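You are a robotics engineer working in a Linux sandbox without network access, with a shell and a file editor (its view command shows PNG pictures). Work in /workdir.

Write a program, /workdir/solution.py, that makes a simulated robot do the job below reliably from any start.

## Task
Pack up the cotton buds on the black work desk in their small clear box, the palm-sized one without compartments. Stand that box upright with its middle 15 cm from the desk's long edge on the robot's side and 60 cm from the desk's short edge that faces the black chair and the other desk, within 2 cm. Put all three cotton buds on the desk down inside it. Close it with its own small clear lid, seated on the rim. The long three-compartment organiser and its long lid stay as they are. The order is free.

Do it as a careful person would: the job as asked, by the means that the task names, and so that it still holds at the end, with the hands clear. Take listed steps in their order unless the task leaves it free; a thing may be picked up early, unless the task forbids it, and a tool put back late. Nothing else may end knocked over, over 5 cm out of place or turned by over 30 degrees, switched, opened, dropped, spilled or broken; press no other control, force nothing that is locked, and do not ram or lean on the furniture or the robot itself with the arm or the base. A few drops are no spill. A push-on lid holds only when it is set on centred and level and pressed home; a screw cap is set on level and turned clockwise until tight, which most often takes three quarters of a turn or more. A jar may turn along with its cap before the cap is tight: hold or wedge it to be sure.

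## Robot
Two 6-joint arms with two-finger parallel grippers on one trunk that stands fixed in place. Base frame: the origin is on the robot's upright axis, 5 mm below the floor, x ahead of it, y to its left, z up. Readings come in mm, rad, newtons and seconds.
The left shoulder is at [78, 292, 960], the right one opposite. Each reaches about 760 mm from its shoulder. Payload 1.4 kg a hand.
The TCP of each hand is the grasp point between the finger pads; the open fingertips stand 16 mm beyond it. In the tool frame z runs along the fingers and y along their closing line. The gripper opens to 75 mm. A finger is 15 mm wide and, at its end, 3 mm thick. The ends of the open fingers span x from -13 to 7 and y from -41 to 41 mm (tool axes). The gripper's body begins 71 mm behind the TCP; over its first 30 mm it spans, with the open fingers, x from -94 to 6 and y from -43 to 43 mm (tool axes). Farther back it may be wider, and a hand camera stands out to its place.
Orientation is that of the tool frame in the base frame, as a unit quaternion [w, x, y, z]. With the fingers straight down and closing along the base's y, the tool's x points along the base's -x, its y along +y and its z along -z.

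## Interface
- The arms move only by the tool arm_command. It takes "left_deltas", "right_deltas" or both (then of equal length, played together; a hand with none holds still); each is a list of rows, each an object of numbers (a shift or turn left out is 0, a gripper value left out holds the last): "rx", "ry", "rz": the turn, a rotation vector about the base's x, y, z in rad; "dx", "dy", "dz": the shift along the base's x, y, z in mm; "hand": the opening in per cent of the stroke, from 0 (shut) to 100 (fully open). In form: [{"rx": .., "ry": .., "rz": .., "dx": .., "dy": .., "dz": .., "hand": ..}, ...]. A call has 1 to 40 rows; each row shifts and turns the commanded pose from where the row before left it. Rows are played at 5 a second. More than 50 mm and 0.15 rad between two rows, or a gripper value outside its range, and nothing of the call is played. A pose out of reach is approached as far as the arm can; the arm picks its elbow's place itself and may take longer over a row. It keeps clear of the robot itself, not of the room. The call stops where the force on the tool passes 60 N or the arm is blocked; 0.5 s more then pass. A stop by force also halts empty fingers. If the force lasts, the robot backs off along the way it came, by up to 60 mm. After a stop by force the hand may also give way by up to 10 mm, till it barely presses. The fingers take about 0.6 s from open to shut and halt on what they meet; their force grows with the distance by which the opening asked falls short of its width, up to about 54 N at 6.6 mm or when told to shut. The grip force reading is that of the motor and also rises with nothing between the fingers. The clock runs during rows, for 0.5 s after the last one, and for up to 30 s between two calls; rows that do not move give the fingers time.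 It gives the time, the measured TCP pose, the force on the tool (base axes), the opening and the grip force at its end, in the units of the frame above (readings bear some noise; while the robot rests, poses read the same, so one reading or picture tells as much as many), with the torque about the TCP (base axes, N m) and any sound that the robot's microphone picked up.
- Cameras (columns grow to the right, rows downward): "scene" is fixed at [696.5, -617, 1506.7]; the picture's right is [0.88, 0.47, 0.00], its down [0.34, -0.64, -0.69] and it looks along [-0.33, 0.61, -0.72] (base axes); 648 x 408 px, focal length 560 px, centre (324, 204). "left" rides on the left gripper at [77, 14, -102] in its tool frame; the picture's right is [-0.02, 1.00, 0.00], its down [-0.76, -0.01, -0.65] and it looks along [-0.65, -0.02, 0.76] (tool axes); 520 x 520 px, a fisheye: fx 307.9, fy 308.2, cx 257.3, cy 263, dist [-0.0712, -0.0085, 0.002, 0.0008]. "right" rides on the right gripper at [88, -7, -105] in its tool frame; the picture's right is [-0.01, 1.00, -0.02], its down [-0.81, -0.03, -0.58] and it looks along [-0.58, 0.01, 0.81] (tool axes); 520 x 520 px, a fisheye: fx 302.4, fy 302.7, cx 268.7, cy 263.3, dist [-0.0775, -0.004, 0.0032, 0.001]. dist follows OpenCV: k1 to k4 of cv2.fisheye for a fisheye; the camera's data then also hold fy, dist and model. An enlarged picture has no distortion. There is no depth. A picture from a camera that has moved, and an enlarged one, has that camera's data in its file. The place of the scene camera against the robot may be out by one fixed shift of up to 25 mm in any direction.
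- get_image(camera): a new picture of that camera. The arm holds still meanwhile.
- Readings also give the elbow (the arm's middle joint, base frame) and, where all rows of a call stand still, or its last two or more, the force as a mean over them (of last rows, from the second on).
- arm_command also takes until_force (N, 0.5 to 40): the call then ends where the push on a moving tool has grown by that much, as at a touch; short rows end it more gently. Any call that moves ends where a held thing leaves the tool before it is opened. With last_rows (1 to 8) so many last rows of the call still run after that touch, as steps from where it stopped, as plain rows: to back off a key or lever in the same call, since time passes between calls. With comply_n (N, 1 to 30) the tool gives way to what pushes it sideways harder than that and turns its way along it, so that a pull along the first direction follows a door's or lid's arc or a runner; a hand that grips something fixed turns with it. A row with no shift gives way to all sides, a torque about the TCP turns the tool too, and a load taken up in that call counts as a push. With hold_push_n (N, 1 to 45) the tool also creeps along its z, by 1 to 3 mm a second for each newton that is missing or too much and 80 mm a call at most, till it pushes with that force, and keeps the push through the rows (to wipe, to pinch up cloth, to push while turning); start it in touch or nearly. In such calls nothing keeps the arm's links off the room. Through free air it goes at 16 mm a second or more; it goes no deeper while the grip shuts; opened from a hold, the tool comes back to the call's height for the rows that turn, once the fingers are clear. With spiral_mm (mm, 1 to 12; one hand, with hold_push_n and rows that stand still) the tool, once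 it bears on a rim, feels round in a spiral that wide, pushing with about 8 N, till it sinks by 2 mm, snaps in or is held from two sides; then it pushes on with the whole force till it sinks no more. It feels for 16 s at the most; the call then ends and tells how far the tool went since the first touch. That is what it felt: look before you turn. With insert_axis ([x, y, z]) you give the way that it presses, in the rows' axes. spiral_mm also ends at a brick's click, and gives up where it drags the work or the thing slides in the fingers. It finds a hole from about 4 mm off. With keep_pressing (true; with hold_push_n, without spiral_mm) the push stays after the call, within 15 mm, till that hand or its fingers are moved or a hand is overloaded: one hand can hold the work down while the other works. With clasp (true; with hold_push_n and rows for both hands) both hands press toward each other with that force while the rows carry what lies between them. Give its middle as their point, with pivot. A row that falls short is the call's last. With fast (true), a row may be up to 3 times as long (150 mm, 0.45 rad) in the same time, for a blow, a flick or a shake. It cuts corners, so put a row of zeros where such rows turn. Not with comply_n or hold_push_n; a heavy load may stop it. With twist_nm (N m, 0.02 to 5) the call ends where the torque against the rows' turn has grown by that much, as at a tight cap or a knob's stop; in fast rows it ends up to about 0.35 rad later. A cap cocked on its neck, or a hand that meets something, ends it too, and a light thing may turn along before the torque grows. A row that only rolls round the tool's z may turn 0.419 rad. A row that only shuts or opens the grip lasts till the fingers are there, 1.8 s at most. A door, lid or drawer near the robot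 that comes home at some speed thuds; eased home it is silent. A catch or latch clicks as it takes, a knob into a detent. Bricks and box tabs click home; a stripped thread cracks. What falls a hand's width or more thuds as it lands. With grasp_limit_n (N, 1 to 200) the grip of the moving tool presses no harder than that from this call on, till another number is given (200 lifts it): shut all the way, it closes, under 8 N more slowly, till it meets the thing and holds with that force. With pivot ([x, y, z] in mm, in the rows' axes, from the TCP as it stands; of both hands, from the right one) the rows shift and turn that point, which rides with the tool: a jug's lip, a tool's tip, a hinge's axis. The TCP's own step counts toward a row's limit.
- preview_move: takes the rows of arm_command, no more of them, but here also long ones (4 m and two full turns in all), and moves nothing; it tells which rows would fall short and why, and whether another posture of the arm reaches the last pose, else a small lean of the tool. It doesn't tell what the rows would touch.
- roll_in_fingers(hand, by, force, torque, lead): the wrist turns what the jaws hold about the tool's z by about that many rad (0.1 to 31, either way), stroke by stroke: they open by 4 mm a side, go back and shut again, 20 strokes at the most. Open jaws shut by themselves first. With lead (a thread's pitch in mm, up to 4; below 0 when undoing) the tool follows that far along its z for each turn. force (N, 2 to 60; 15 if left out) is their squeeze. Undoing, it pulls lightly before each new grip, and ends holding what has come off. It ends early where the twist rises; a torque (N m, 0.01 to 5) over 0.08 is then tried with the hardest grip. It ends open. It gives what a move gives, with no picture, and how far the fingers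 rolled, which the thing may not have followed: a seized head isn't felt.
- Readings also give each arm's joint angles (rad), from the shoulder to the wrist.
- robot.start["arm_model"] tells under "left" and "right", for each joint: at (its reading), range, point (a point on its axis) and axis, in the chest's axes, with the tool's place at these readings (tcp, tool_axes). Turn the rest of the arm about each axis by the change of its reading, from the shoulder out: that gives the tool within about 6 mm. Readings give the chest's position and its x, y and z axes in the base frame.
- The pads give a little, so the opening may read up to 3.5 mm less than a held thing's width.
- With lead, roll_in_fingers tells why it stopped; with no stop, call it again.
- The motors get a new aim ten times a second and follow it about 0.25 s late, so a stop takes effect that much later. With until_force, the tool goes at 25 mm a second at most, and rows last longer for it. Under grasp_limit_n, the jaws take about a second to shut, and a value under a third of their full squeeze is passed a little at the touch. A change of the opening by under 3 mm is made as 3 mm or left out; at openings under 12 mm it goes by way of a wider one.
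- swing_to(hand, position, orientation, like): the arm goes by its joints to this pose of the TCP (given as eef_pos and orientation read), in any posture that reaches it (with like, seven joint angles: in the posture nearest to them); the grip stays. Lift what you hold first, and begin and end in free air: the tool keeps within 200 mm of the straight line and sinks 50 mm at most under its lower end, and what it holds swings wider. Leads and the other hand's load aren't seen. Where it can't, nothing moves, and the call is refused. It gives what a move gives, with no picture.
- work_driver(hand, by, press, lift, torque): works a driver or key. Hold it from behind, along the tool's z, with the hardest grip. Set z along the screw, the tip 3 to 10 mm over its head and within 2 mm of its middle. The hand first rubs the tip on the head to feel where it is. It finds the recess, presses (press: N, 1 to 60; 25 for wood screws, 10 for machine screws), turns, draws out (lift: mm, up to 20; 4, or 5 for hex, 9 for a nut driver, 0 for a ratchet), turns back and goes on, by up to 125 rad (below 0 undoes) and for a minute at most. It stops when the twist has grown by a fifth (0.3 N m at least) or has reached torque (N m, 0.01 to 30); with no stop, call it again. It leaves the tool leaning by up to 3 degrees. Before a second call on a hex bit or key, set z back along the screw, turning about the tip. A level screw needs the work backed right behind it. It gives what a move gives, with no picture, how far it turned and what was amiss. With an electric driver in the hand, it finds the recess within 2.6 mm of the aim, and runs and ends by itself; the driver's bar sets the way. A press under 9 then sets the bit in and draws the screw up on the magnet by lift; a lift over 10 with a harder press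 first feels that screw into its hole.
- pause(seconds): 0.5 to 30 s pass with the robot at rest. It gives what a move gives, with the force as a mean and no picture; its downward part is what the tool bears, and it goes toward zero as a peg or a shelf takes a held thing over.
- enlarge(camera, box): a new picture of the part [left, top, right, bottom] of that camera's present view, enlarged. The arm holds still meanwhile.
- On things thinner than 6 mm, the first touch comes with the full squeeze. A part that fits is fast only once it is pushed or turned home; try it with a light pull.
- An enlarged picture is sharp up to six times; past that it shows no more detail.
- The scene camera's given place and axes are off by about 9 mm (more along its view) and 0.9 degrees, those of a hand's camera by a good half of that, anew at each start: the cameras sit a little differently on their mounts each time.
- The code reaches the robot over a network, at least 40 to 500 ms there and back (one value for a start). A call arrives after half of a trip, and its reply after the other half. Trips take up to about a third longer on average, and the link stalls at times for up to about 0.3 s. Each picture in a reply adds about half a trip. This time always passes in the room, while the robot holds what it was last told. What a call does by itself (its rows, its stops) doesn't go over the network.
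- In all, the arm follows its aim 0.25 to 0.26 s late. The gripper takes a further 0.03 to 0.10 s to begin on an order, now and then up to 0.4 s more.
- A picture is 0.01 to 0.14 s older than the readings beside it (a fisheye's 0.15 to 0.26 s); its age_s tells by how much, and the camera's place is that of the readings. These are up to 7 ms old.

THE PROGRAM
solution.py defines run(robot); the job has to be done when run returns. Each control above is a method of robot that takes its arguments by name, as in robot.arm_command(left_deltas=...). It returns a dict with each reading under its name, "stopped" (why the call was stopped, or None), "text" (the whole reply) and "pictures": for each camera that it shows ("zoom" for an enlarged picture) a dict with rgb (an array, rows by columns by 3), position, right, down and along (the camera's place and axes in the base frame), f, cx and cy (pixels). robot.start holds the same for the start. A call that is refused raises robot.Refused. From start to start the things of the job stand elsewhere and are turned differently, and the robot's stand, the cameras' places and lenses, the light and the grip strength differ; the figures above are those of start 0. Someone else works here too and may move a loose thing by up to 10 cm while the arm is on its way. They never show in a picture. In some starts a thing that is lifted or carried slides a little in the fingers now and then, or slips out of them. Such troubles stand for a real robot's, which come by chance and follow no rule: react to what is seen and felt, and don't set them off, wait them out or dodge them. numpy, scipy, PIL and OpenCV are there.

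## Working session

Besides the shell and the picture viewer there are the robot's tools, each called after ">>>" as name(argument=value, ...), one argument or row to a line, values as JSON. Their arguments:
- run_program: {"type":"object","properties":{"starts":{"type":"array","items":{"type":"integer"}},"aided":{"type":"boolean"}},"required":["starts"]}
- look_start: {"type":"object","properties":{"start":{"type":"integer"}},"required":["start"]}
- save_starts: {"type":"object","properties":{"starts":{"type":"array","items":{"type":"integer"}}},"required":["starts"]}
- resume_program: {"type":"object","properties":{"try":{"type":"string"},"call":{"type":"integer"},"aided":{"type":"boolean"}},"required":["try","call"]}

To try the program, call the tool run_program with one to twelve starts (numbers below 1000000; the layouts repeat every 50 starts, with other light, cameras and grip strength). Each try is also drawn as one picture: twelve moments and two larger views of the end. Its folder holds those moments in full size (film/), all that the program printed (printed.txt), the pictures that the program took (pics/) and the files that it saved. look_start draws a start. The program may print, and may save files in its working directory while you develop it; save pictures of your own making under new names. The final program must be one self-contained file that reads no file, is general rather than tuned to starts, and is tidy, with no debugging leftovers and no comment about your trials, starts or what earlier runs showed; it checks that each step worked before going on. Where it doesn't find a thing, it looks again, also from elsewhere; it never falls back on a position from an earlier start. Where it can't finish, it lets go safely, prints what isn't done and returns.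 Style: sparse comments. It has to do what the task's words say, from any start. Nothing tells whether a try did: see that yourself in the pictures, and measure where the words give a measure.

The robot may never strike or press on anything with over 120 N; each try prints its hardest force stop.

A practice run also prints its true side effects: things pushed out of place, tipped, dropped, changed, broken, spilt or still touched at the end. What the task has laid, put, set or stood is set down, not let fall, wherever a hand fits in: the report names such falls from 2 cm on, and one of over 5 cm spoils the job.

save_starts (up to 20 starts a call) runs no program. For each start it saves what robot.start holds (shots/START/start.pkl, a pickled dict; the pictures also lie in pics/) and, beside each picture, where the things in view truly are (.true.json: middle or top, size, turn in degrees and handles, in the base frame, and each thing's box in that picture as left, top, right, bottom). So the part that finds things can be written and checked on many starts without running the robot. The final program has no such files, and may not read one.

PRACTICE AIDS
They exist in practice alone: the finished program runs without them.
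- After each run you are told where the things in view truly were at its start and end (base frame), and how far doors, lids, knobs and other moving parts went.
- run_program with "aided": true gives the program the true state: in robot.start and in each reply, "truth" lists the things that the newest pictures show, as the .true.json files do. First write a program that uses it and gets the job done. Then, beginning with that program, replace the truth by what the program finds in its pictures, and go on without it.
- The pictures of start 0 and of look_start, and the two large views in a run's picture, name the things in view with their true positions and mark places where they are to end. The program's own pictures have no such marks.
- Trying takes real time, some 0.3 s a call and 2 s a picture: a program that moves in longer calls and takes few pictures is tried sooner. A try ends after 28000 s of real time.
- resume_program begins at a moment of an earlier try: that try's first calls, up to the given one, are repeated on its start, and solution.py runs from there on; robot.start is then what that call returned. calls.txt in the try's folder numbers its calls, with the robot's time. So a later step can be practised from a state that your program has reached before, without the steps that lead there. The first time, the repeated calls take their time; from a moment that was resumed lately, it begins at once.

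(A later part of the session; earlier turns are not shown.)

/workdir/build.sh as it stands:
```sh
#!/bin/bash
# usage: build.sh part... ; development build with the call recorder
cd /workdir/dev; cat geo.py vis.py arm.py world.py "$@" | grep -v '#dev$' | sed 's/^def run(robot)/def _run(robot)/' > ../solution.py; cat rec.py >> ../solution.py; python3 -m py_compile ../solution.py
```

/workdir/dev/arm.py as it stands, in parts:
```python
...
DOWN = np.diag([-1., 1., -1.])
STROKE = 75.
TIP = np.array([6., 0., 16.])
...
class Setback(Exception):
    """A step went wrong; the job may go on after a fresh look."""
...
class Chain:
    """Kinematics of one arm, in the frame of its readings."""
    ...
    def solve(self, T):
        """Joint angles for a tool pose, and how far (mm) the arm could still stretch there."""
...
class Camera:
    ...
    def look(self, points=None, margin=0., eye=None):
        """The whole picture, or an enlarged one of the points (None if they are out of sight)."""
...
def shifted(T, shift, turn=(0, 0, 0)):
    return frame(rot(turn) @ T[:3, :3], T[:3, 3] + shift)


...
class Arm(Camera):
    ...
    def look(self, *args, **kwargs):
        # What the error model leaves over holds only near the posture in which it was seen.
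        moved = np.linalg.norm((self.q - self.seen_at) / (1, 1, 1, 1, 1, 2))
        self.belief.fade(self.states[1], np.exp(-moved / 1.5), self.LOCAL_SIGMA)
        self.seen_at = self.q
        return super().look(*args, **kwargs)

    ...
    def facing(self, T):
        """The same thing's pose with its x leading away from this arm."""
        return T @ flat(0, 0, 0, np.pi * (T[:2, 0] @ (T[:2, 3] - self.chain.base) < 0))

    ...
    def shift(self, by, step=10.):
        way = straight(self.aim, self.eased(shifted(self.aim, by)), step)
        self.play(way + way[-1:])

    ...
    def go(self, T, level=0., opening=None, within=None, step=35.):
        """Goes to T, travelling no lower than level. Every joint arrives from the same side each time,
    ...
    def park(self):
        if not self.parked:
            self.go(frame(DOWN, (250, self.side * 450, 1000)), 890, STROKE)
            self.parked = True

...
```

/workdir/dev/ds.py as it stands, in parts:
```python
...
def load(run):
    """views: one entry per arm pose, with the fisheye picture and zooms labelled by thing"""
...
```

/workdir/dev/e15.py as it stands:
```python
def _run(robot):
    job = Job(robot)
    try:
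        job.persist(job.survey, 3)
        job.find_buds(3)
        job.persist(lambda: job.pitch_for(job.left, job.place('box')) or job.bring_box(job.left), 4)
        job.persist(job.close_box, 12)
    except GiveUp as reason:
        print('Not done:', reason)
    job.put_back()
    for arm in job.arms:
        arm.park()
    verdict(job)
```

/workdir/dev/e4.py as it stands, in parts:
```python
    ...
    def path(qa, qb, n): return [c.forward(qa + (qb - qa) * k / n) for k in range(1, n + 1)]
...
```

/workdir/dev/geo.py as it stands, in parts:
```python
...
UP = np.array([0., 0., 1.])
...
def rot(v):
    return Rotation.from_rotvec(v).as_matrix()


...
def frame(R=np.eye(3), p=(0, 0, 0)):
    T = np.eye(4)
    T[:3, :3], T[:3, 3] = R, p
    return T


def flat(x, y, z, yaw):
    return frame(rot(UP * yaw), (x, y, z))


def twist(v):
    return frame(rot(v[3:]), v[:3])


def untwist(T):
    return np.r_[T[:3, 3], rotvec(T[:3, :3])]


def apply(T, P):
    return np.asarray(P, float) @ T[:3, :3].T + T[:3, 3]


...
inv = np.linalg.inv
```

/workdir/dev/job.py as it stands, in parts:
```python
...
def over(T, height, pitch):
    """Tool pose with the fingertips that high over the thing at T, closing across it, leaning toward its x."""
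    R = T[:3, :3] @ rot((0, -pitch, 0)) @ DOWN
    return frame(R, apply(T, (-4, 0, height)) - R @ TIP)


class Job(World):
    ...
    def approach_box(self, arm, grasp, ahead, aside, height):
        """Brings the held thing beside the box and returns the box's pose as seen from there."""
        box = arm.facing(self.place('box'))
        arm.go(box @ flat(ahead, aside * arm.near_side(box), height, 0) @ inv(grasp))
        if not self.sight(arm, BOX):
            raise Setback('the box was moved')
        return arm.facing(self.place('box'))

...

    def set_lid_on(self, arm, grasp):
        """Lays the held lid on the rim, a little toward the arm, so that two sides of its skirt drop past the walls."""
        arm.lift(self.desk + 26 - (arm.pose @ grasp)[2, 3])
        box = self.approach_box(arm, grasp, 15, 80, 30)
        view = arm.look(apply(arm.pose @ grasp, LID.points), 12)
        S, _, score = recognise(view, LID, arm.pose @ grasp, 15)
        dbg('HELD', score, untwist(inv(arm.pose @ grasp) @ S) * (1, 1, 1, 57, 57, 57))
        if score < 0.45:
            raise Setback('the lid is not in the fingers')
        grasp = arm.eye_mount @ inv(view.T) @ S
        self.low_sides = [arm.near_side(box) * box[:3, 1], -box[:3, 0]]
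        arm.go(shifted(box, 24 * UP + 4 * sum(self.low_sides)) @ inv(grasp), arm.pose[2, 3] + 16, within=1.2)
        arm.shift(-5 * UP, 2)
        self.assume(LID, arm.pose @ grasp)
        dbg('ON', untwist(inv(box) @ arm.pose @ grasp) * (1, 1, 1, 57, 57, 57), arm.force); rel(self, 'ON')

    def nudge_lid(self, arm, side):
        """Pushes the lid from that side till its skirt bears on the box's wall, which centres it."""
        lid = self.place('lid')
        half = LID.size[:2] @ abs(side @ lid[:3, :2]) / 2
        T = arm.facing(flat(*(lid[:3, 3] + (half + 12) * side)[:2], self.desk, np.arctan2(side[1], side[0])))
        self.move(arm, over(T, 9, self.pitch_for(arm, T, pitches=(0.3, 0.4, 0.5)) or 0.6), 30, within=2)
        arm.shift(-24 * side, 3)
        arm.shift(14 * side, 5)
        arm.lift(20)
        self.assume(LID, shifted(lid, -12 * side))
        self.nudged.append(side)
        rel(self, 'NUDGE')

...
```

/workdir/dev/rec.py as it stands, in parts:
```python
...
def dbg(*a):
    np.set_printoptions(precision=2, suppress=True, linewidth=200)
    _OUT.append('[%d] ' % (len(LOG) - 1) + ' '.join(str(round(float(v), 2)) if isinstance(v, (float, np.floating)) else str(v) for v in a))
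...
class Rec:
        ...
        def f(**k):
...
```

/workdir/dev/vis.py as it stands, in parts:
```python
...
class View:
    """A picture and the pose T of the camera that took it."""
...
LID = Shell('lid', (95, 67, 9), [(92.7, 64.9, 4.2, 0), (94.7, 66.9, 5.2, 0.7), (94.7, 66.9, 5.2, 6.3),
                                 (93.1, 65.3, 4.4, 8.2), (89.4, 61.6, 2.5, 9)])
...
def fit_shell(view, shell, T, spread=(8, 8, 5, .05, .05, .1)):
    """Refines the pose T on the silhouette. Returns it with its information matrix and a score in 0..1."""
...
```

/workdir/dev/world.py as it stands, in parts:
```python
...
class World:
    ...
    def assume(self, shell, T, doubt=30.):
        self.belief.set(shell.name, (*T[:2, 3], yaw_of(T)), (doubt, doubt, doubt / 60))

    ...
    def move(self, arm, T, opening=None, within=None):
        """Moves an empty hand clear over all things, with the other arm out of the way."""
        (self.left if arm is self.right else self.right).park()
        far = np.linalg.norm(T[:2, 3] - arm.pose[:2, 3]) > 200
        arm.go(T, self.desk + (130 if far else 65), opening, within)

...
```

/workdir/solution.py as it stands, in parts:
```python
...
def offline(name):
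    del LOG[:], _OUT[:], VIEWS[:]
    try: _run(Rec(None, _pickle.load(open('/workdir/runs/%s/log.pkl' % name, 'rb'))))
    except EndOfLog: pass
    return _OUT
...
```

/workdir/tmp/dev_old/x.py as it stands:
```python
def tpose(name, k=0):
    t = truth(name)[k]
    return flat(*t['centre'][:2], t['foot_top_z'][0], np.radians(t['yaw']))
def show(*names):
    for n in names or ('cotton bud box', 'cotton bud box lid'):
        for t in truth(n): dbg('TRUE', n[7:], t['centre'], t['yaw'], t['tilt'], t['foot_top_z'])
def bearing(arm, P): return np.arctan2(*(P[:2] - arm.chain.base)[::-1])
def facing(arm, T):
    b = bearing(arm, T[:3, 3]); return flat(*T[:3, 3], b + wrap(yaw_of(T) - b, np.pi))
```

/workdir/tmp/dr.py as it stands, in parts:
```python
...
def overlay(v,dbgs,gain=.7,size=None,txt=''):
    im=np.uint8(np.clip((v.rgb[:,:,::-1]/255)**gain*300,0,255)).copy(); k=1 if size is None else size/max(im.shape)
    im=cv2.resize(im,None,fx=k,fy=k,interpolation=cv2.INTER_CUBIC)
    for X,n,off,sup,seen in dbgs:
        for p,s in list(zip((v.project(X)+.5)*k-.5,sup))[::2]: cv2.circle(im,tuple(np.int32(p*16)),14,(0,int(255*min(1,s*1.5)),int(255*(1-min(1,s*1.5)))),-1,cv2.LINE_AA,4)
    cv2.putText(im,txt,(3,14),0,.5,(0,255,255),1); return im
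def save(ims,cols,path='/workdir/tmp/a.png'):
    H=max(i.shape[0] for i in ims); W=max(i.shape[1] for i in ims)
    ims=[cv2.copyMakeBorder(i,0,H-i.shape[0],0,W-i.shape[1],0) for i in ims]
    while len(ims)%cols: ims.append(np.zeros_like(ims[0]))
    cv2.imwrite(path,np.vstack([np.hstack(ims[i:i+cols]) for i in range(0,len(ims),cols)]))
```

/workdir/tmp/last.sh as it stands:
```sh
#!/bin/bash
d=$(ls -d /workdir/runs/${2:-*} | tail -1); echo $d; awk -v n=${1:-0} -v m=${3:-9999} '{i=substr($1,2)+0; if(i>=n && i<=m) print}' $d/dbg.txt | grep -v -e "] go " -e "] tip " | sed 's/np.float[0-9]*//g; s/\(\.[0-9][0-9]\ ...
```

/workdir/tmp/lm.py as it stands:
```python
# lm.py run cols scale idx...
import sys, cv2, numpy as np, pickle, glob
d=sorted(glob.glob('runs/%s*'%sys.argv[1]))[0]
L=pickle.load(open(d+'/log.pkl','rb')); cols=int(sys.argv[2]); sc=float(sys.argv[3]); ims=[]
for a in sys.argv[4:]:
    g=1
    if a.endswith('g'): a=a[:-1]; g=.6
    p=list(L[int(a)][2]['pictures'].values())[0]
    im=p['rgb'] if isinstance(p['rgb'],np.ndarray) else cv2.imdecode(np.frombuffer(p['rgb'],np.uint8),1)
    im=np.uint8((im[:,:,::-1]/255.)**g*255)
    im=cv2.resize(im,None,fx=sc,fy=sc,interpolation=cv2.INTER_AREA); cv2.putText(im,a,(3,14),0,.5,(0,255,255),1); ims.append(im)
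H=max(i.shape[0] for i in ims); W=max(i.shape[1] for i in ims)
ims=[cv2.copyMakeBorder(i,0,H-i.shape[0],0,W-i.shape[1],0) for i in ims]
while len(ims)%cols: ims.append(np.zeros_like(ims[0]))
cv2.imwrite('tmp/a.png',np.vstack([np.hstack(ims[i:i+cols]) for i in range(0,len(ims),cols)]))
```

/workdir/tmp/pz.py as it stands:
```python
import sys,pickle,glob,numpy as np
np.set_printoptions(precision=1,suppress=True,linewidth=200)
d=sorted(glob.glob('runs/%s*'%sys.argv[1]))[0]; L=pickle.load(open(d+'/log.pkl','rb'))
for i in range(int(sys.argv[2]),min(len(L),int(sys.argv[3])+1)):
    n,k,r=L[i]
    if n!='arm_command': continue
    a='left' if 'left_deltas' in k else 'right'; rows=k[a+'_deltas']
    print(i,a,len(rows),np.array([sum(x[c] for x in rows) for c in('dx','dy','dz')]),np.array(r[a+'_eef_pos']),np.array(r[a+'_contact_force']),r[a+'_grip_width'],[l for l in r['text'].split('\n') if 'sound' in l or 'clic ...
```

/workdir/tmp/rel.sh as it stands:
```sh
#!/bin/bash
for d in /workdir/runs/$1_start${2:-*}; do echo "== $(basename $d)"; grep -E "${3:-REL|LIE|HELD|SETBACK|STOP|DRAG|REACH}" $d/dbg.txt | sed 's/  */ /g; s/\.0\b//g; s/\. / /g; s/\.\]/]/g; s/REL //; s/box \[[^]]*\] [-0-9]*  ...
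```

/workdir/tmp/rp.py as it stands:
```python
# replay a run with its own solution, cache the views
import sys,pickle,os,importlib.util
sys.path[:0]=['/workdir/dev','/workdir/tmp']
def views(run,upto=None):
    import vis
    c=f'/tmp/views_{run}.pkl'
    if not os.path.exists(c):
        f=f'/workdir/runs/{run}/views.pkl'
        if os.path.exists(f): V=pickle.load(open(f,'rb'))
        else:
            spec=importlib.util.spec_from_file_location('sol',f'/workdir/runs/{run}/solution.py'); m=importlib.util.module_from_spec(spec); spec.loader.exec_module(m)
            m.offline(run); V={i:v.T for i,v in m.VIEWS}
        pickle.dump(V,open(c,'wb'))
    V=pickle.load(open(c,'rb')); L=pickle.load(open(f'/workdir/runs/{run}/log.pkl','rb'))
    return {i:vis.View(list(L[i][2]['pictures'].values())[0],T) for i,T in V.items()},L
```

```bash
cd /workdir; tmp/rel.sh 023
```

```text
== 023_start1
[167] HELD 0.44 [-5.48 -0.13 5.47 -2.35 2.89 -2.76]
[167] SETBACK the lid is not in the fingers
[186] HELD 0.64 [ 0.33 0.25 -4.33 -0.51 -2.57 -0.23]
[192] ON lid [-3 -5 15] 0 tilt 1 [20 30] belief [-2 -1]
[195] FREE lid [-3 -5 14] 0 tilt 6 [14 35] belief [-2 -1]
[200] NUDGE lid [-10 -25 13] 2 tilt 9 [10 35] belief [4 3]
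[205] NUDGE lid [-53 -22 8] 20 tilt 16 [ 0 37] belief [15 1]
[214] LIE [8.26 2.97] [-1.97 0.94 56.95]
[223] SETBACK the box was moved
[235] SETBACK the lid was moved
[261] LIE [10.23 1.69] [-4.43 -5.35 56.31]
[267] NUDGE lid [-72 -20 5] 41 tilt 13 [ 0 30] belief [14 -5]
[271] DRAG left 0.1 0 [407.33 21.07] [348.07 -36.65]
[286] DRAG right 0.1 0 [364.64 -39.77] [ 358.44 -142.05]
[321] HELD 0.53 [-3.36 2 2.03 -1.15 1.08 -0.63]
[326] ON lid [-3 -5 15] 1 tilt 1 [19 30] belief [-4 2]
[329] FREE lid [-4 -5 12] 1 tilt 5 [14 29] belief [-3 2]
[335] NUDGE lid [-29 -33 5] 0 tilt 18 [ 0 30] belief [ 5 16]
[340] NUDGE lid [-29 -34 5] 0 tilt 18 [ 0 30] belief [ 2 19]
[348] LIE [ 3.92 -4.28] [-1.04 -1.34 56.97]
[352] PRESSED lid [-28 -35 5] 0 tilt 18 [ 0 30] belief [-5 -1]
[360] LIE [ 4.95 -3.81] [-0.51 -0.85 56.99]
[362] DRAG right 0.1 1.4 [ 492.37 -120.99] [441.69 34.51]
[376] DRAG left 0.1 0 [453.95 41.29] [441.69 34.51]
== 023_start15
[146] DRAG left 0.2 1.4 [519.87 3.28] [355.24 -67.57]
[171] HELD 0.45 [-2.12 -0.56 2.7 -1.62 1.83 -1.76]
[174] ON lid [ 19 -78 27] 1 tilt 1 [32 42] belief [-23 74]
[177] FREE lid [ 19 -78 27] 1 tilt 1 [32 42] belief [-23 74]
[182] NUDGE lid [ -9 -21 13] -2 tilt 8 [12 34] belief [5 8]
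[187] NUDGE lid [-22 -20 12] 4 tilt 9 [10 35] belief [3 9]
[196] LIE [7.21 9.34] [-4.81 -4.04 56.61]
[200] PRESSED lid [-22 -20 12] 4 tilt 9 [10 35] belief [-1 2]
[208] LIE [6.92 9.1 ] [-4.79 -3.98 56.61]
[213] NUDGE lid [-23 -21 12] 4 tilt 9 [10 35] belief [-0 14]
[221] LIE [ 9.94 11.39] [-3.96 -7.54 56.35]
[226] NUDGE lid [-13 -21 13] -3 tilt 8 [11 34] belief [-9 7]
[286] DRAG right 0.4 1.4 [ 660.65 -223.79] [ 505.16 -231.67]
[306] LIE [10.59 11.48] [-0.69 0.04 56.99]
[308] SETBACK the lid was moved
[320] LIE [10.1 11.16] [-0.28 0.21 57 ]
[322] SETBACK the lid was moved
[332] LIE [ 9.74 11.29] [-0.61 0.07 57 ]
[334] SETBACK the lid was moved
[346] LIE [10.65 11.97] [-0.29 0.23 56.99]
[348] SETBACK the lid was moved
[360] SETBACK the lid was moved
[370] SETBACK the lid was moved
== 023_start27
[39] REACH right hand out of reach, approached as far as the arm can: row 18 (row 18: joint 4 at its end (1 is at the shoulder); s
[39] SETBACK a pose was out of reach
[156] SETBACK the bud is not in the fingers
[168] DRAG left 0.5 1.4 [683.2 240.97] [628.08 290.33]
[177] SETBACK a bud lay out of reach
[209] REACH right hand out of reach, approached as far as the arm can: row 20 (row 20: joint 4 at its end (1 is at the shoulder); 
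[209] SETBACK a pose was out of reach
[212] REACH right hand out of reach, approached as far as the arm can: row 20 (row 20: joint 4 at its end (1 is at the shoulder); 
[212] SETBACK a pose was out of reach
[215] REACH right hand out of reach, approached as far as the arm can: row 20 (row 20: joint 4 at its end (1 is at the shoulder); 
[215] SETBACK a pose was out of reach
[218] REACH right hand out of reach, approached as far as the arm can: row 20 (row 20: joint 4 at its end (1 is at the shoulder); 
[218] SETBACK a pose was out of reach
[221] REACH right hand out of reach, approached as far as the arm can: row 20 (row 20: joint 4 at its end (1 is at the shoulder); 
[221] SETBACK a pose was out of reach
[224] REACH right hand out of reach, approached as far as the arm can: row 20 (row 20: joint 4 at its end (1 is at the shoulder); 
[224] SETBACK a pose was out of reach
[227] REACH right hand out of reach, approached as far as the arm can: row 20 (row 20: joint 4 at its end (1 is at the shoulder); 
[227] SETBACK a pose was out of reach
[230] REACH right hand out of reach, approached as far as the arm can: row 20 (row 20: joint 4 at its end (1 is at the shoulder); 
[230] SETBACK a pose was out of reach
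[233] REACH right hand out of reach, approached as far as the arm can: row 20 (row 20: joint 4 at its end (1 is at the shoulder); 
[233] SETBACK a pose was out of reach
[236] REACH right hand out of reach, approached as far as the arm can: row 20 (row 20: joint 4 at its end (1 is at the shoulder); 
[236] SETBACK a pose was out of reach
[239] REACH right hand out of reach, approached as far as the arm can: row 20 (row 20: joint 4 at its end (1 is at the shoulder); 
[239] SETBACK a pose was out of reach
[242] REACH right hand out of reach, approached as far as the arm can: row 20 (row 20: joint 4 at its end (1 is at the shoulder); 
[242] SETBACK a pose was out of reach
[243] REACH right hand out of reach, approached as far as the arm can: row 2 (row 2: joint 4 at its end (1 is at the shoulder); sh
```

```bash
cd /workdir && python3 tmp/pz.py 023_start1 190 205; python3 tmp/lm.py 023_start1 3 0.62 167g 186g 185g 195 200 205; grep REACH runs/023_start27/dbg.txt | sed -n '1,2p'; python3 tmp/pz.py 023_start27 36 40;  python3 tmp/pz.py 023_start27 206 213
```

```text
190 right 11 [ 1.9 -0.5  1.6] [443.2  16.5 806.4] [1.1 1.7 1.5] 66.5 []
191 right 4 [ 0.  0. -5.] [443.   16.7 803.4] [0.8 0.1 0.8] 66.5 []
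193 right 4 [0. 0. 0.] [443.   16.6 803.2] [-2.5 -1.2  1. ] 75.0 []
194 right 7 [ 4.6  3.8 51.8] [443.8  16.7 839.2] [ 0.  -0.5 -2.1] 75.0 []
196 right 23 [ -6.1 -53.9 -67.7] [442.6 -32.7 788.1] [-1.1  0.7  2. ] 30.8 []
197 right 9 [ 0.4 24.   0. ] [442.  -12.6 785.5] [-0.8  0.   0.8] 30.8 []
198 right 4 [ -0.2 -14.    0. ] [438.4 -20.6 778.8] [ 4.   5.  -0.2] 30.8 []
199 right 6 [ 4.9  3.5 35. ] [440.9 -22.1 807.2] [ 0.6 -0.4 -1.9] 30.8 []
201 right 24 [-67.2  49.9 -36.9] [380.   31.6 788.1] [2.6 2.  2.2] 30.6 []
202 right 10 [24.  -0.4  0. ] [400.9  32.1 787.6] [-4.8 -3.7  2.2] 30.8 []
203 right 4 [-14.    0.2   0. ] [398.5  34.3 787.5] [4.1 2.4 1.6] 30.8 []
204 right 6 [ 4.2  4.3 35. ] [389.9  27.7 804.1] [ 0.  -0.2 -2.8] 30.8 []
[39] REACH right hand out of reach, approached as far as the arm can: row 18 (row 18: joint 4 at its end (1 is at the shoulder); short by 6.0 mm and 0.017 rad)
[209] REACH right hand out of reach, approached as far as the arm can: row 20 (row 20: joint 4 at its end (1 is at the shoulder); short by 18.0 mm and 0.035 rad)
37 right 25 [-157.   459.3  -28. ] [390.5  -8.5 879.9] [0.3 1.8 1.9] 74.7 []
39 right 26 [-137.  -432.6  120.4] [ 263.8 -436.5 1015.4] [ 4.1 -1.4  1.6] 74.7 []
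40 left 18 [ 228.4 -119.6   94.2] [ 480.8  328.9 1099.6] [ 4.  -0.2  1.6] 74.7 []
206 left 24 [-194.3  440.4  134.5] [ 255.4  454.6 1003.4] [3.7 0.3 2.5] 75.0 []
207 right 30 [ 292.4  421.2 -121.8] [542.2 -23.8 866.6] [4.4 1.9 0.1] 74.7 []
209 right 28 [-289.6 -418.4  134.9] [ 273.6 -437.3 1019.6] [-0.6  0.2 -0.6] 74.7 []
210 right 29 [ 276.   409.3 -150.5] [546.2 -26.3 870.7] [1.1 0.8 0.6] 74.7 []
212 right 28 [-293.5 -416.5  131.2] [ 262.3 -439.9 1015.6] [ 5.2 -1.6  1.7] 74.7 []
213 right 29 [ 287.4  411.2 -146.4] [547.  -31.1 866.6] [6.1 4.4 0.2] 74.7 []
```

View /workdir/tmp/a.png

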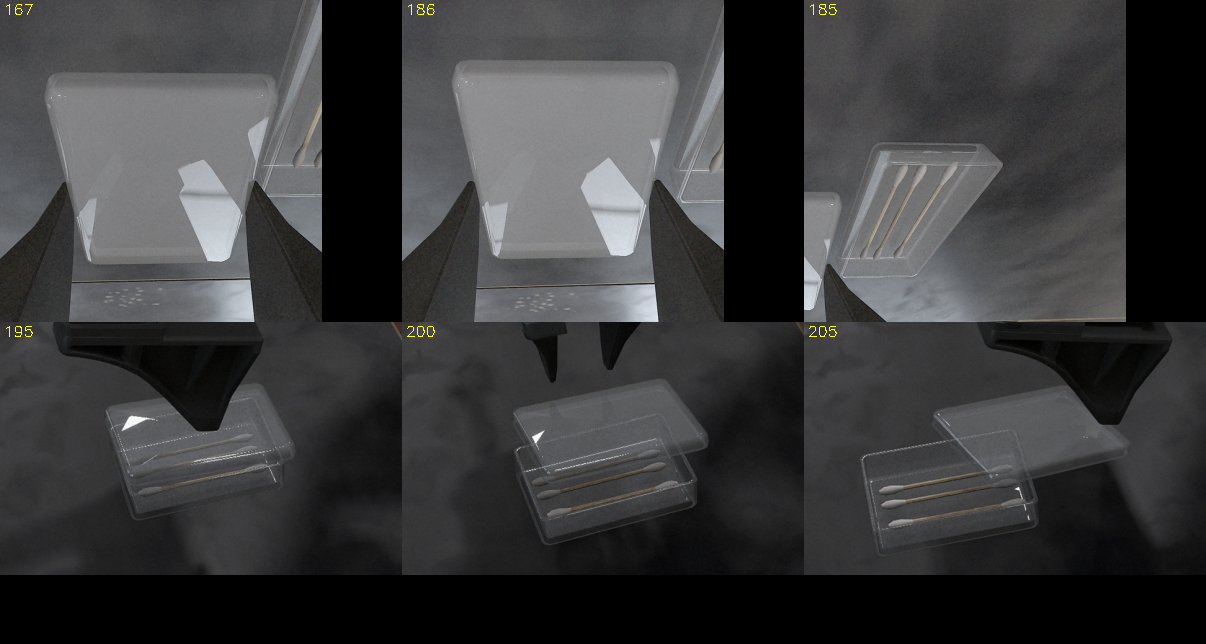

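```bash
cd /workdir && tmp/last.sh 226 023_start15 310 | grep -v -e misfit -e moved -e lift -e miss | cut -c1-90 | tail -62
```

```text
[240] cand left lid 0.73 [420. 111.3] 0.0
[242] see left lid 0.6 [-1.57 -0.99] [-4.89 -0.71 -0.24]
[242] rim 0.19
[244] see left lid 0.84 [-2.16 4.89] [-7.34 -1.17 -0.9 ]
[244] rim 0.2
[246] see left lid 0.8 [-8.29 -4.01] [-6.55 1.38 -0.35]
[246] rim 0.11
[246] cand left lid 0.32 [272.5 216.3] 63.0
[246] cand left lid 0.32 [250. 218.8] 90.0
[248] cand left lid 0.93 [407.5 95. ] 0.0
[248] cand left lid 0.83 [417.5 115. ] 0.0
[248] cand left lid 0.34 [300. -77.5] 114.0
[248] cand left lid 0.34 [255. 140.] 90.0
[250] cand scene lid 0.77 [405. 115.] 0.0
[250] cand scene lid 0.73 [382.5 95. ] 0.0
[252] see left lid 0.62 [36.21 12.95] [-1.37 0.8 -1.17]
[252] rim 0.08
[254] see left lid 0.79 [36.91 20.34] [-4.21 -2.18 -2.65]
[254] rim 0.19
[256] see left lid 0.78 [32.52 12.88] [-7.56 4.07 -1.03]
[256] rim 0.19
[256] cand scene lid 0.56 [382.5 115. ] 0.0
[258] see left lid 0.62 [37.79 -7.75] [-7.22 0.9 -5.73]
[258] rim 0.09
[260] see left lid 0.76 [36.45 0.35] [-6.53 -3.71 -4.41]
[260] rim 0.2
[262] see left lid 0.81 [32.18 -8.21] [-7.58 0.25 -1.05]
[262] rim 0.2
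[262] cand scene lid 0.47 [640. 315.] 3.0
[265] cand right lid 0.44 [ 652.5 -142.5] 105.0
[265] cand right lid 0.34 [ 582.5 -432.5] 0.0
[265] cand right lid 0.33 [ 665. -120.] 21.0
[265] cand right lid 0.33 [ 675. -217.5] 102.0
[268] cand left lid 0.81 [410. 89.71] 177.0
[268] cand left lid 0.8 [420. 112.21] 0.0
[268] cand left lid 0.35 [285. -42.79] 117.0
[268] cand left lid 0.33 [307.5 -30.29] 126.0
[270] cand left lid 0.85 [402.5 79.59] 177.0
[270] cand left lid 0.65 [415. 107.09] 0.0
[270] cand left lid 0.63 [402.5 107.09] 0.0
[270] cand left lid 0.5 [562.5 467.09] 117.0
[273] cand right lid 0.54 [ 667.5 -225. ] 96.0
[275] see right lid 0.44 [ 2.91 16.06] [ 0.54 -0.56 -0.18]
[277] see right lid 0.48 [10.02 2.19] [-2.74 -1.21 0.38]
[277] rim 0.0
[279] see right lid 0.41 [-8.75 13.87] [-0.43 -0.62 -0.11]
[281] see right lid 0.46 [0.35 0.52] [-3.2 -1.01 0.52]
[281] rim 0.01
[284] see left box 0.56 [21.14 2.3 ] [-12.85 0.63 -2.69]
[286] see left box 0.53 [17.47 8.09] [ 3.37 -0.08 -2.83]
[286] DRAG right 0.4 1.4 [ 660.65 -223.79] [ 505.16 -231.67]
[296] TRUE bud box [415.0, 110.0, 753.0] 2.0 0 [743.0, 763.0]
[296] TRUE bud box lid [402.0, 89.0, 766.0] -1.0 8 [754.0, 777.0]
[298] see right lid 0.42 [-0.43 14.25] [13.87 -0.48 0.27]
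[300] see right lid 0.46 [22.97 0.77] [25.1 1.77 1.62]
[302] see right lid 0.54 [-52.62 -4.16] [24.62 0.25 -0.98]
[304] see right lid 0.45 [48.6 4.88] [-3.09 0. -1.34]
[304] rim 0.01
[306] see right lid 0.57 [-38.46 5.64] [25.82 -0.63 -0.35]
[306] LIE [10.59 11.48] [-0.69 0.04 56.99]
[308] see right lid 0.43 [24.71 -0.78] [25.02 -0.32 1.8 ]
[310] see right lid 0.43 [-15.8 -8.97] [27.03 0.07 0.32]
```

```bash
cd /workdir && python3 - <<'EOF'
p='dev/job.py'; s=open(p).read()
a=s.index('        T = arm.facing(flat(*(lid[:3, 3] + (half + 12)'); b=s.index('        self.nudged.append(side)')
s=s[:a]+'''        T = over(arm.facing(flat(*(lid[:3, 3] + (half + 14) * side)[:2], self.desk, np.arctan2(side[0], -side[1]))), 0, 0.2)
        P = apply(T, TIP) + 10 * UP
        poses = [frame(R, P - R @ TIP) for R in rot(np.outer((0.25, 0.35, 0.1, 0, -0.15), np.cross(UP, side))) @ T[:3, :3]]
        self.move(arm, next(filter(arm.reaches, poses), poses[-1]), 0, within=2)
        arm.shift(-23 * side, 3)
        arm.shift(14 * side + 8 * UP, 5)
        arm.shift(30 * UP)
        self.assume(LID, shifted(lid, -10 * side))
'''+s[b:]
open(p,'w').write(s)
EOF
cat > tmp/t1.py <<'EOF'
import sys,pickle; sys.path[:0]=['dev','tmp']
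import builtins; builtins.dbg=lambda *a:None
from job import *
import rp
np.set_printoptions(precision=2,suppress=True,linewidth=200)
V,L=rp.views('023_start1'); st=L[0][2]
c=Chain(st['arm_model']['right'],st['chest position']); print(c.low,c.high)
for p,tilt in (((250,-450,1000),0),((250,-450,1040),0),((250,-450,960),0),((290,-450,990),.15),((290,-450,1030),.15),((300,-450,990),.25)):
    print(p,tilt,c.solve(frame(rot((0,-tilt,0))@DOWN,p))[0])
side=np.array([-1.,0,0]); print(rot(0.25*np.cross(UP,side))@DOWN)
EOF
python3 tmp/t1.py; grep -h -A1 "cand .* lid" runs/0{17,19,20,23}*/dbg.txt | grep -B1 "see .* lid" | grep -v '^--' | awk '{i=substr($1,2)+0; if(i<50) printf "%s %s %s | ", $2,$3,$5; } END{print ""}'
```

```text
[-2.58 -1.54  0.39 -1.54  0.03 -2.06] [3.02 2.06 3.05 1.54 3.11 2.06]
(250, -450, 1000) 0 [-0.57  0.02  1.72  1.4   1.57 -0.57]
(250, -450, 1040) 0 [-0.57  0.05  1.54  1.56  1.57 -0.57]
(250, -450, 960) 0 [-0.57  0.03  1.88  1.24  1.57 -0.57]
(290, -450, 990) 0.15 [-0.54  0.03  1.74  1.24  1.49 -0.54]
(290, -450, 1030) 0.15 [-0.54  0.05  1.56  1.4   1.49 -0.54]
(300, -450, 990) 0.25 [-0.56 -0.01  1.78  1.16  1.44 -0.54]
[[-0.97  0.    0.25]
 [ 0.    1.    0.  ]
 [-0.25  0.   -0.97]]
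```

```bash
cd /workdir && python3 - <<'EOF'
p='dev/arm.py'; s=open(p).read()
s=s.replace("self.go(frame(DOWN, (250, self.side * 450, 1000)), 890, STROKE)","self.go(frame(rot((0, -0.15, 0)) @ DOWN, (280, self.side * 450, 990)), 890, STROKE)")
open(p,'w').write(s)
EOF
cat > tmp/t2.py <<'EOF'
import sys,pickle,glob,re; sys.path[:0]=['dev','tmp']
import builtins; builtins.dbg=lambda *a:None
from job import *
import rp,dr,importlib.util
np.set_printoptions(precision=2,suppress=True,linewidth=200)
out=[]
for run in ('023_start1','023_start15'):
    spec=importlib.util.spec_from_file_location('sol',f'/workdir/runs/{run}/solution.py'); m=importlib.util.module_from_spec(spec); spec.loader.exec_module(m)
    orig=m.Job.approach_box
    def ab(self,arm,grasp,a,b,c):
        r=orig(self,arm,grasp,a,b,c)
        if b>60: out.append((run,len(m.LOG),arm.eye_mount,grasp,arm.pose))
        return r
    m.Job.approach_box=ab
    try: m.offline(run)
    except Exception as e: print(e)
pickle.dump(out,open('tmp/held.pkl','wb'))
EOF
time python3 tmp/t2.py
```

```text
VERDICT goal [-2. 36.] buds 3 lid [  5. -45.   5.] 18 setbacks 3 sets 2 presses 2
Not done: the lid was moved
VERDICT goal [-26. -18.] buds 3 lid [-13. -21.  13.] 8 setbacks 6 sets 1 presses 2
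real	3m15.815s
user	3m16.330s
sys	0m1.489s
```

```bash
cd /workdir && cat > tmp/t3.py <<'EOF'
import sys,pickle; sys.path[:0]=['dev','tmp']
import builtins; builtins.dbg=lambda *a:None
from job import *
import rp,dr
np.set_printoptions(precision=2,suppress=True,linewidth=200)
ims=[]; Ls={}
for run,i,mount,grasp,pose in pickle.load(open('tmp/held.pkl','rb')):
    L=Ls.setdefault(run,None) or pickle.load(open(f'runs/{run}/log.pkl','rb')); Ls[run]=L
    v=View(L[i][2]['pictures']['zoom'],mount)
    g=untwist(inv(frame(DOWN))@grasp); print(run,i,g*(1,1,1,57,57,57))
    G=frame(DOWN)@twist(g*(1,0,1,0,1,0))
    fits=[]
    for dx,dz in product((-8,0,8),(0,-5)):
        sp=(6,.7,5,.01,.06,.01)
        S,_,sc=fit_shell(v,LID,fit_shell(v,LID,G@flat(dx,0,dz,0),sp)[0],sp); fits.append((sc,fit_shell.dbg))
        print('  ',dx,dz,round(sc,2),untwist(inv(G)@S)*(1,1,1,57,57,57))
    ims.append(dr.overlay(v,[max(fits,key=lambda f:f[0])[1]],size=480))
dr.save(ims,2)
EOF
python3 tmp/t3.py
```

```text
023_start1 167 [ -4.17   0.47 -18.66   0.06  17.46  -0.03]
   -8 0 0.54 [ 0.22 -0.3  -0.24 -0.37 -0.25 -0.29]
   -8 -5 0.24 [-11.4   -0.14  -0.44   0.     1.27  -0.08]
   0 0 0.54 [ 0.23 -0.31 -0.26 -0.37 -0.26 -0.29]
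   0 -5 0.54 [ 0.26 -0.31 -0.28 -0.35 -0.27 -0.28]
   8 0 0.54 [ 0.26 -0.31 -0.29 -0.35 -0.27 -0.27]
   8 -5 0.53 [ 0.32 -0.28 -0.34 -0.24 -0.29 -0.16]
023_start1 186 [ -4.57  -0.4  -18.01  -0.06  17.64   0.03]
   -8 0 0.65 [ 0.35 -0.15 -4.35 -0.36 -2.58 -0.15]
   -8 -5 0.64 [ 0.33 -0.12 -4.33 -0.19 -2.57 -0.05]
   0 0 0.65 [ 0.35 -0.15 -4.35 -0.35 -2.58 -0.15]
   0 -5 0.65 [ 0.35 -0.15 -4.35 -0.35 -2.58 -0.15]
   8 0 0.46 [ 4.36 -0.04 -5.02 -0.08 -0.37  0.14]
   8 -5 0.65 [ 0.35 -0.15 -4.35 -0.35 -2.58 -0.15]
023_start1 321 [ -2.42  -0.55 -17.76  -0.09   5.54  -0.2 ]
   -8 0 0.6 [ 0.18 -0.   -4.01 -0.23 -3.39 -0.02]
   -8 -5 0.6 [ 0.16 -0.   -3.98 -0.12 -3.36 -0.02]
   0 0 0.6 [ 0.19 -0.   -4.01 -0.22 -3.39 -0.02]
   0 -5 0.6 [ 0.19 -0.   -4.02 -0.22 -3.4  -0.01]
   8 0 0.25 [11.88 -0.01 -3.35 -0.01 -2.78 -0.06]
   8 -5 0.6 [ 0.16  0.01 -3.95 -0.21 -3.32 -0.01]
023_start15 171 [ -1.49   0.9  -18.64  -0.12   5.56   0.11]
   -8 0 0.49 [-0.15  0.02 -0.14 -0.01 -0.13  0.03]
   -8 -5 0.27 [-13.35   0.55   1.63   0.11   3.8   -0.84]
   0 0 0.49 [-0.18 -0.03 -0.1  -0.14 -0.09 -0.15]
   0 -5 0.49 [-0.17 -0.03 -0.11 -0.13 -0.1  -0.15]
   8 0 0.49 [-0.47  0.09  0.33 -0.18  0.26 -0.26]
   8 -5 0.49 [-0.17 -0.03 -0.11 -0.13 -0.1  -0.14]
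```

View /workdir/tmp/a.png

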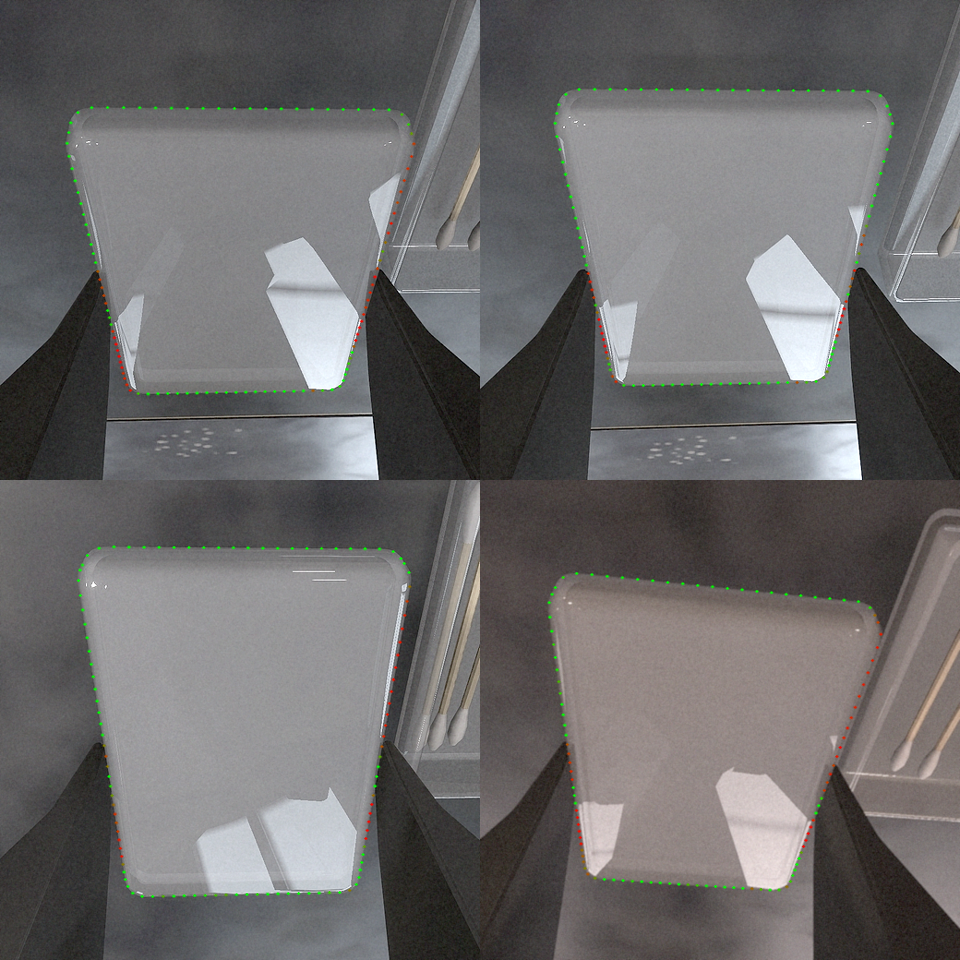

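```bash
cd /workdir && python3 - <<'EOF'
p='dev/job.py'; s=open(p).read()
a=s.index("        view = arm.look(apply(arm.pose @ grasp, LID.points), 12)"); b=s.index('        self.low_sides = [')
s=s[:a]+'''        grasp = self.centre_lid(arm, grasp)
'''+s[b:]
s=s.replace('''    def set_lid_on(self''','''    def centre_lid(self, arm, grasp):
        """Corrects the grasp by how the lid is seen to sit between the fingers."""
        view, spread = arm.look(apply(grasp, LID.points), 12, arm.eye_mount), (6, 1, 5, .01, .06, .01)
        starts = [fit_shell(view, LID, grasp @ flat(x, 0, -2, 0), spread)[0] for x in (-7, 0, 7)]
        seen, _, score = max((fit_shell(view, LID, T, spread) for T in starts), key=lambda fit: fit[2])
        dbg('HELD', score, untwist(inv(grasp) @ seen) * (1, 1, 1, 57, 57, 57))
        if score < 0.3 or arm.width < LID.size[1] - 5:
            raise Setback('the lid is not in the fingers')
        return seen

    def set_lid_on(self''')
s=s.replace("self.approach_box(arm, grasp, 15, 80, 30)","self.approach_box(arm, grasp, 15, 84, 30)")
open(p,'w').write(s)
EOF
./build.sh x.py job.py e15.py
```

```text
(no output)
```

>>> run_program(
  starts=[1,15,4,5],
  aided=true,
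)

```text
start 1: the program ran to its end; ended at 400 s after 151 calls; force stops 0; side effects: none; picture: runs/024_start1/film.png
truly, at the start (base frame, mm): cotton bud box middle [401.0, -124.0, 768.0], turned -3.0 degrees; work desk top [652.0, 47.0, 758.0], turned -91.0 degrees; cotton bud middle [428.0, 196.0, 760.0], turned -139.0 degrees; cotton bud middle [357.0, -3.0, 760.0], turned 64.0 degrees; cotton bud middle [586.0, 70.0, 760.0], turned 91.0 degrees; cotton bud box lid middle [582.0, -150.0, 763.0], turned 29.0 degrees; nail sticker sheet middle [658.0, -317.0, 759.0], its own corners [[635.0, -363.0, 758.0], [696.0, -352.0, 758.0], [681.0, -271.0, 758.0], [620.0, -283.0, 758.0]], 100% lying open; practice tile middle [559.0, 397.0, 763.0], turned -18.0 degrees
truly, at the end (base frame, mm): cotton bud box middle [471.0, 36.0, 768.0], turned -1.0 degrees; work desk top [652.0, 47.0, 758.0], turned -91.0 degrees; cotton bud middle [428.0, 196.0, 760.0], turned -139.0 degrees; cotton bud middle [357.0, -3.0, 760.0], turned 64.0 degrees; cotton bud middle [586.0, 70.0, 760.0], turned 91.0 degrees; cotton bud box lid middle [471.0, 36.0, 778.0], turned -2.0 degrees; practice tile middle [559.0, 397.0, 763.0], turned -18.0 degrees; sixty second key middle [616.0, 502.0, 848.0], slid to -0.0 (shut 0.0, open 2.0); thirty second key middle [617.0, 586.0, 848.0], slid to -0.0 (shut 0.0, open 2.0); nail lamp middle [651.0, 544.0, 803.0], turned -91.0 degrees
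truly, parts that move: sixty second key slides from 0 (shut) to 2 (open) mm: -0 at the start, -0 to -0 on the way, -0 at the end; thirty second key slides from 0 (shut) to 2 (open) mm: -0 at the start, -0 to -0 on the way, -0 at the end
VERDICT goal [25. -8.] buds 0 lid [ 0.  0. 10.] 0 setbacks 0 sets 1 presses 4

start 15: the program ran to its end; ended at 382 s after 141 calls; force stops 0; side effects: none; picture: runs/024_start15/film.png
truly, at the start (base frame, mm): cotton bud box middle [457.0, -186.0, 753.0], turned 7.0 degrees; work desk top [646.0, 149.0, 743.0], turned -86.0 degrees; cotton bud middle [426.0, 228.0, 745.0], turned -56.0 degrees; cotton bud middle [307.0, 52.0, 745.0], turned 101.0 degrees; cotton bud middle [634.0, 253.0, 745.0], turned 102.0 degrees; cotton bud box lid middle [533.0, 9.0, 748.0], turned 26.0 degrees
truly, at the end (base frame, mm): cotton bud box middle [406.0, 81.0, 753.0], turned 3.0 degrees; work desk top [646.0, 149.0, 743.0], turned -86.0 degrees; cotton bud middle [426.0, 228.0, 745.0], turned -56.0 degrees; cotton bud middle [307.0, 52.0, 745.0], turned 101.0 degrees; cotton bud middle [634.0, 253.0, 745.0], turned 102.0 degrees; cotton bud box lid middle [406.0, 80.0, 763.0], turned 3.0 degrees; sixty second key middle [574.0, 599.0, 833.0], slid to -0.0 (shut 0.0, open 2.0); practice tile middle [574.0, 449.0, 748.0], turned 21.0 degrees; thirty second key middle [568.0, 683.0, 833.0], slid to -0.0 (shut 0.0, open 2.0); nail lamp middle [605.0, 644.0, 788.0], turned -86.0 degrees
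truly, parts that move: sixty second key slides from 0 (shut) to 2 (open) mm: -0 at the start, -0 to -0 on the way, -0 at the end; thirty second key slides from 0 (shut) to 2 (open) mm: -0 at the start, -0 to -0 on the way, -0 at the end
VERDICT goal [-35. -47.] buds 0 lid [ 0. -1. 10.] 0 setbacks 0 sets 1 presses 2

start 4: the program ran to its end; ended at 750 s after 270 calls; force stops 0; side effects: none; picture: runs/024_start4/film.png
truly, at the start (base frame, mm): cotton bud box middle [416.0, -318.0, 758.0], turned -1.0 degrees; work desk top [682.0, 13.0, 748.0], turned -94.0 degrees; cotton bud middle [376.0, 94.0, 750.0], turned 142.0 degrees; cotton bud middle [397.0, -155.0, 750.0], turned -81.0 degrees; cotton bud middle [591.0, 96.0, 750.0], turned 161.0 degrees; cotton bud box lid middle [589.0, -108.0, 752.0], turned 150.0 degrees; nail sticker sheet middle [668.0, -352.0, 748.0], its own corners [[643.0, -396.0, 748.0], [704.0, -388.0, 748.0], [694.0, -307.0, 748.0], [632.0, -315.0, 748.0]], 100% lying open
truly, at the end (base frame, mm): cotton bud box middle [473.0, -17.0, 758.0], turned -5.0 degrees; work desk top [682.0, 13.0, 748.0], turned -94.0 degrees; cotton bud middle [376.0, 94.0, 750.0], turned 142.0 degrees; cotton bud middle [397.0, -155.0, 750.0], turned -81.0 degrees; cotton bud middle [591.0, 96.0, 750.0], turned 161.0 degrees; cotton bud box lid middle [474.0, -4.0, 769.0], turned 175.0 degrees; sixty second key middle [671.0, 469.0, 838.0], slid to -0.0 (shut 0.0, open 2.0); thirty second key middle [676.0, 553.0, 838.0], slid to -0.0 (shut 0.0, open 2.0)
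truly, parts that move: sixty second key slides from 0 (shut) to 2 (open) mm: -0 at the start, -0 to -0 on the way, -0 at the end; thirty second key slides from 0 (shut) to 2 (open) mm: -0 at the start, -0 to -0 on the way, -0 at the end
Not done: it took too many tries
VERDICT goal [ -3. -38.] buds 0 lid [ 1. 13. 11.] 6 setbacks 0 sets 2 presses 8

start 5: the program ran to its end; ended at 707 s after 250 calls; force stops 0; side effects: none; picture: runs/024_start5/film.png
truly, at the start (base frame, mm): cotton bud box middle [387.0, -257.0, 765.0], turned -1.0 degrees; work desk top [664.0, 75.0, 755.0], turned -85.0 degrees; cotton bud middle [527.0, 183.0, 757.0], turned -90.0 degrees; cotton bud middle [400.0, -117.0, 757.0], turned -134.0 degrees; cotton bud middle [407.0, 248.0, 757.0], turned -117.0 degrees; cotton bud box lid middle [603.0, -135.0, 760.0], turned 61.0 degrees; nail sticker sheet middle [704.0, -288.0, 756.0], its own corners [[685.0, -336.0, 755.0], [745.0, -319.0, 755.0], [723.0, -240.0, 755.0], [663.0, -257.0, 755.0]], 100% lying open
truly, at the end (base frame, mm): cotton bud box middle [443.0, 23.0, 765.0], turned 2.0 degrees; work desk top [664.0, 75.0, 755.0], turned -85.0 degrees; cotton bud middle [527.0, 183.0, 757.0], turned -90.0 degrees; cotton bud middle [400.0, -117.0, 757.0], turned -134.0 degrees; cotton bud middle [407.0, 248.0, 757.0], turned -117.0 degrees; cotton bud box lid middle [439.0, 23.0, 777.0], turned 1.0 degrees; sixty second key middle [586.0, 524.0, 845.0], slid to -0.0 (shut 0.0, open 2.0); thirty second key middle [579.0, 608.0, 845.0], slid to -0.0 (shut 0.0, open 2.0); nail lamp middle [616.0, 569.0, 800.0], turned -85.0 degrees; practice tile middle [615.0, 407.0, 760.0], turned -12.0 degrees
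truly, parts that move: sixty second key slides from 0 (shut) to 2 (open) mm: -0 at the start, -0 to -0 on the way, -0 at the end; thirty second key slides from 0 (shut) to 2 (open) mm: -0 at the start, -0 to -0 on the way, -0 at the end
Not done: the box was moved
VERDICT goal [-16. -28.] buds 0 lid [-4.  0. 12.] 3 setbacks 1 sets 1 presses 10
```

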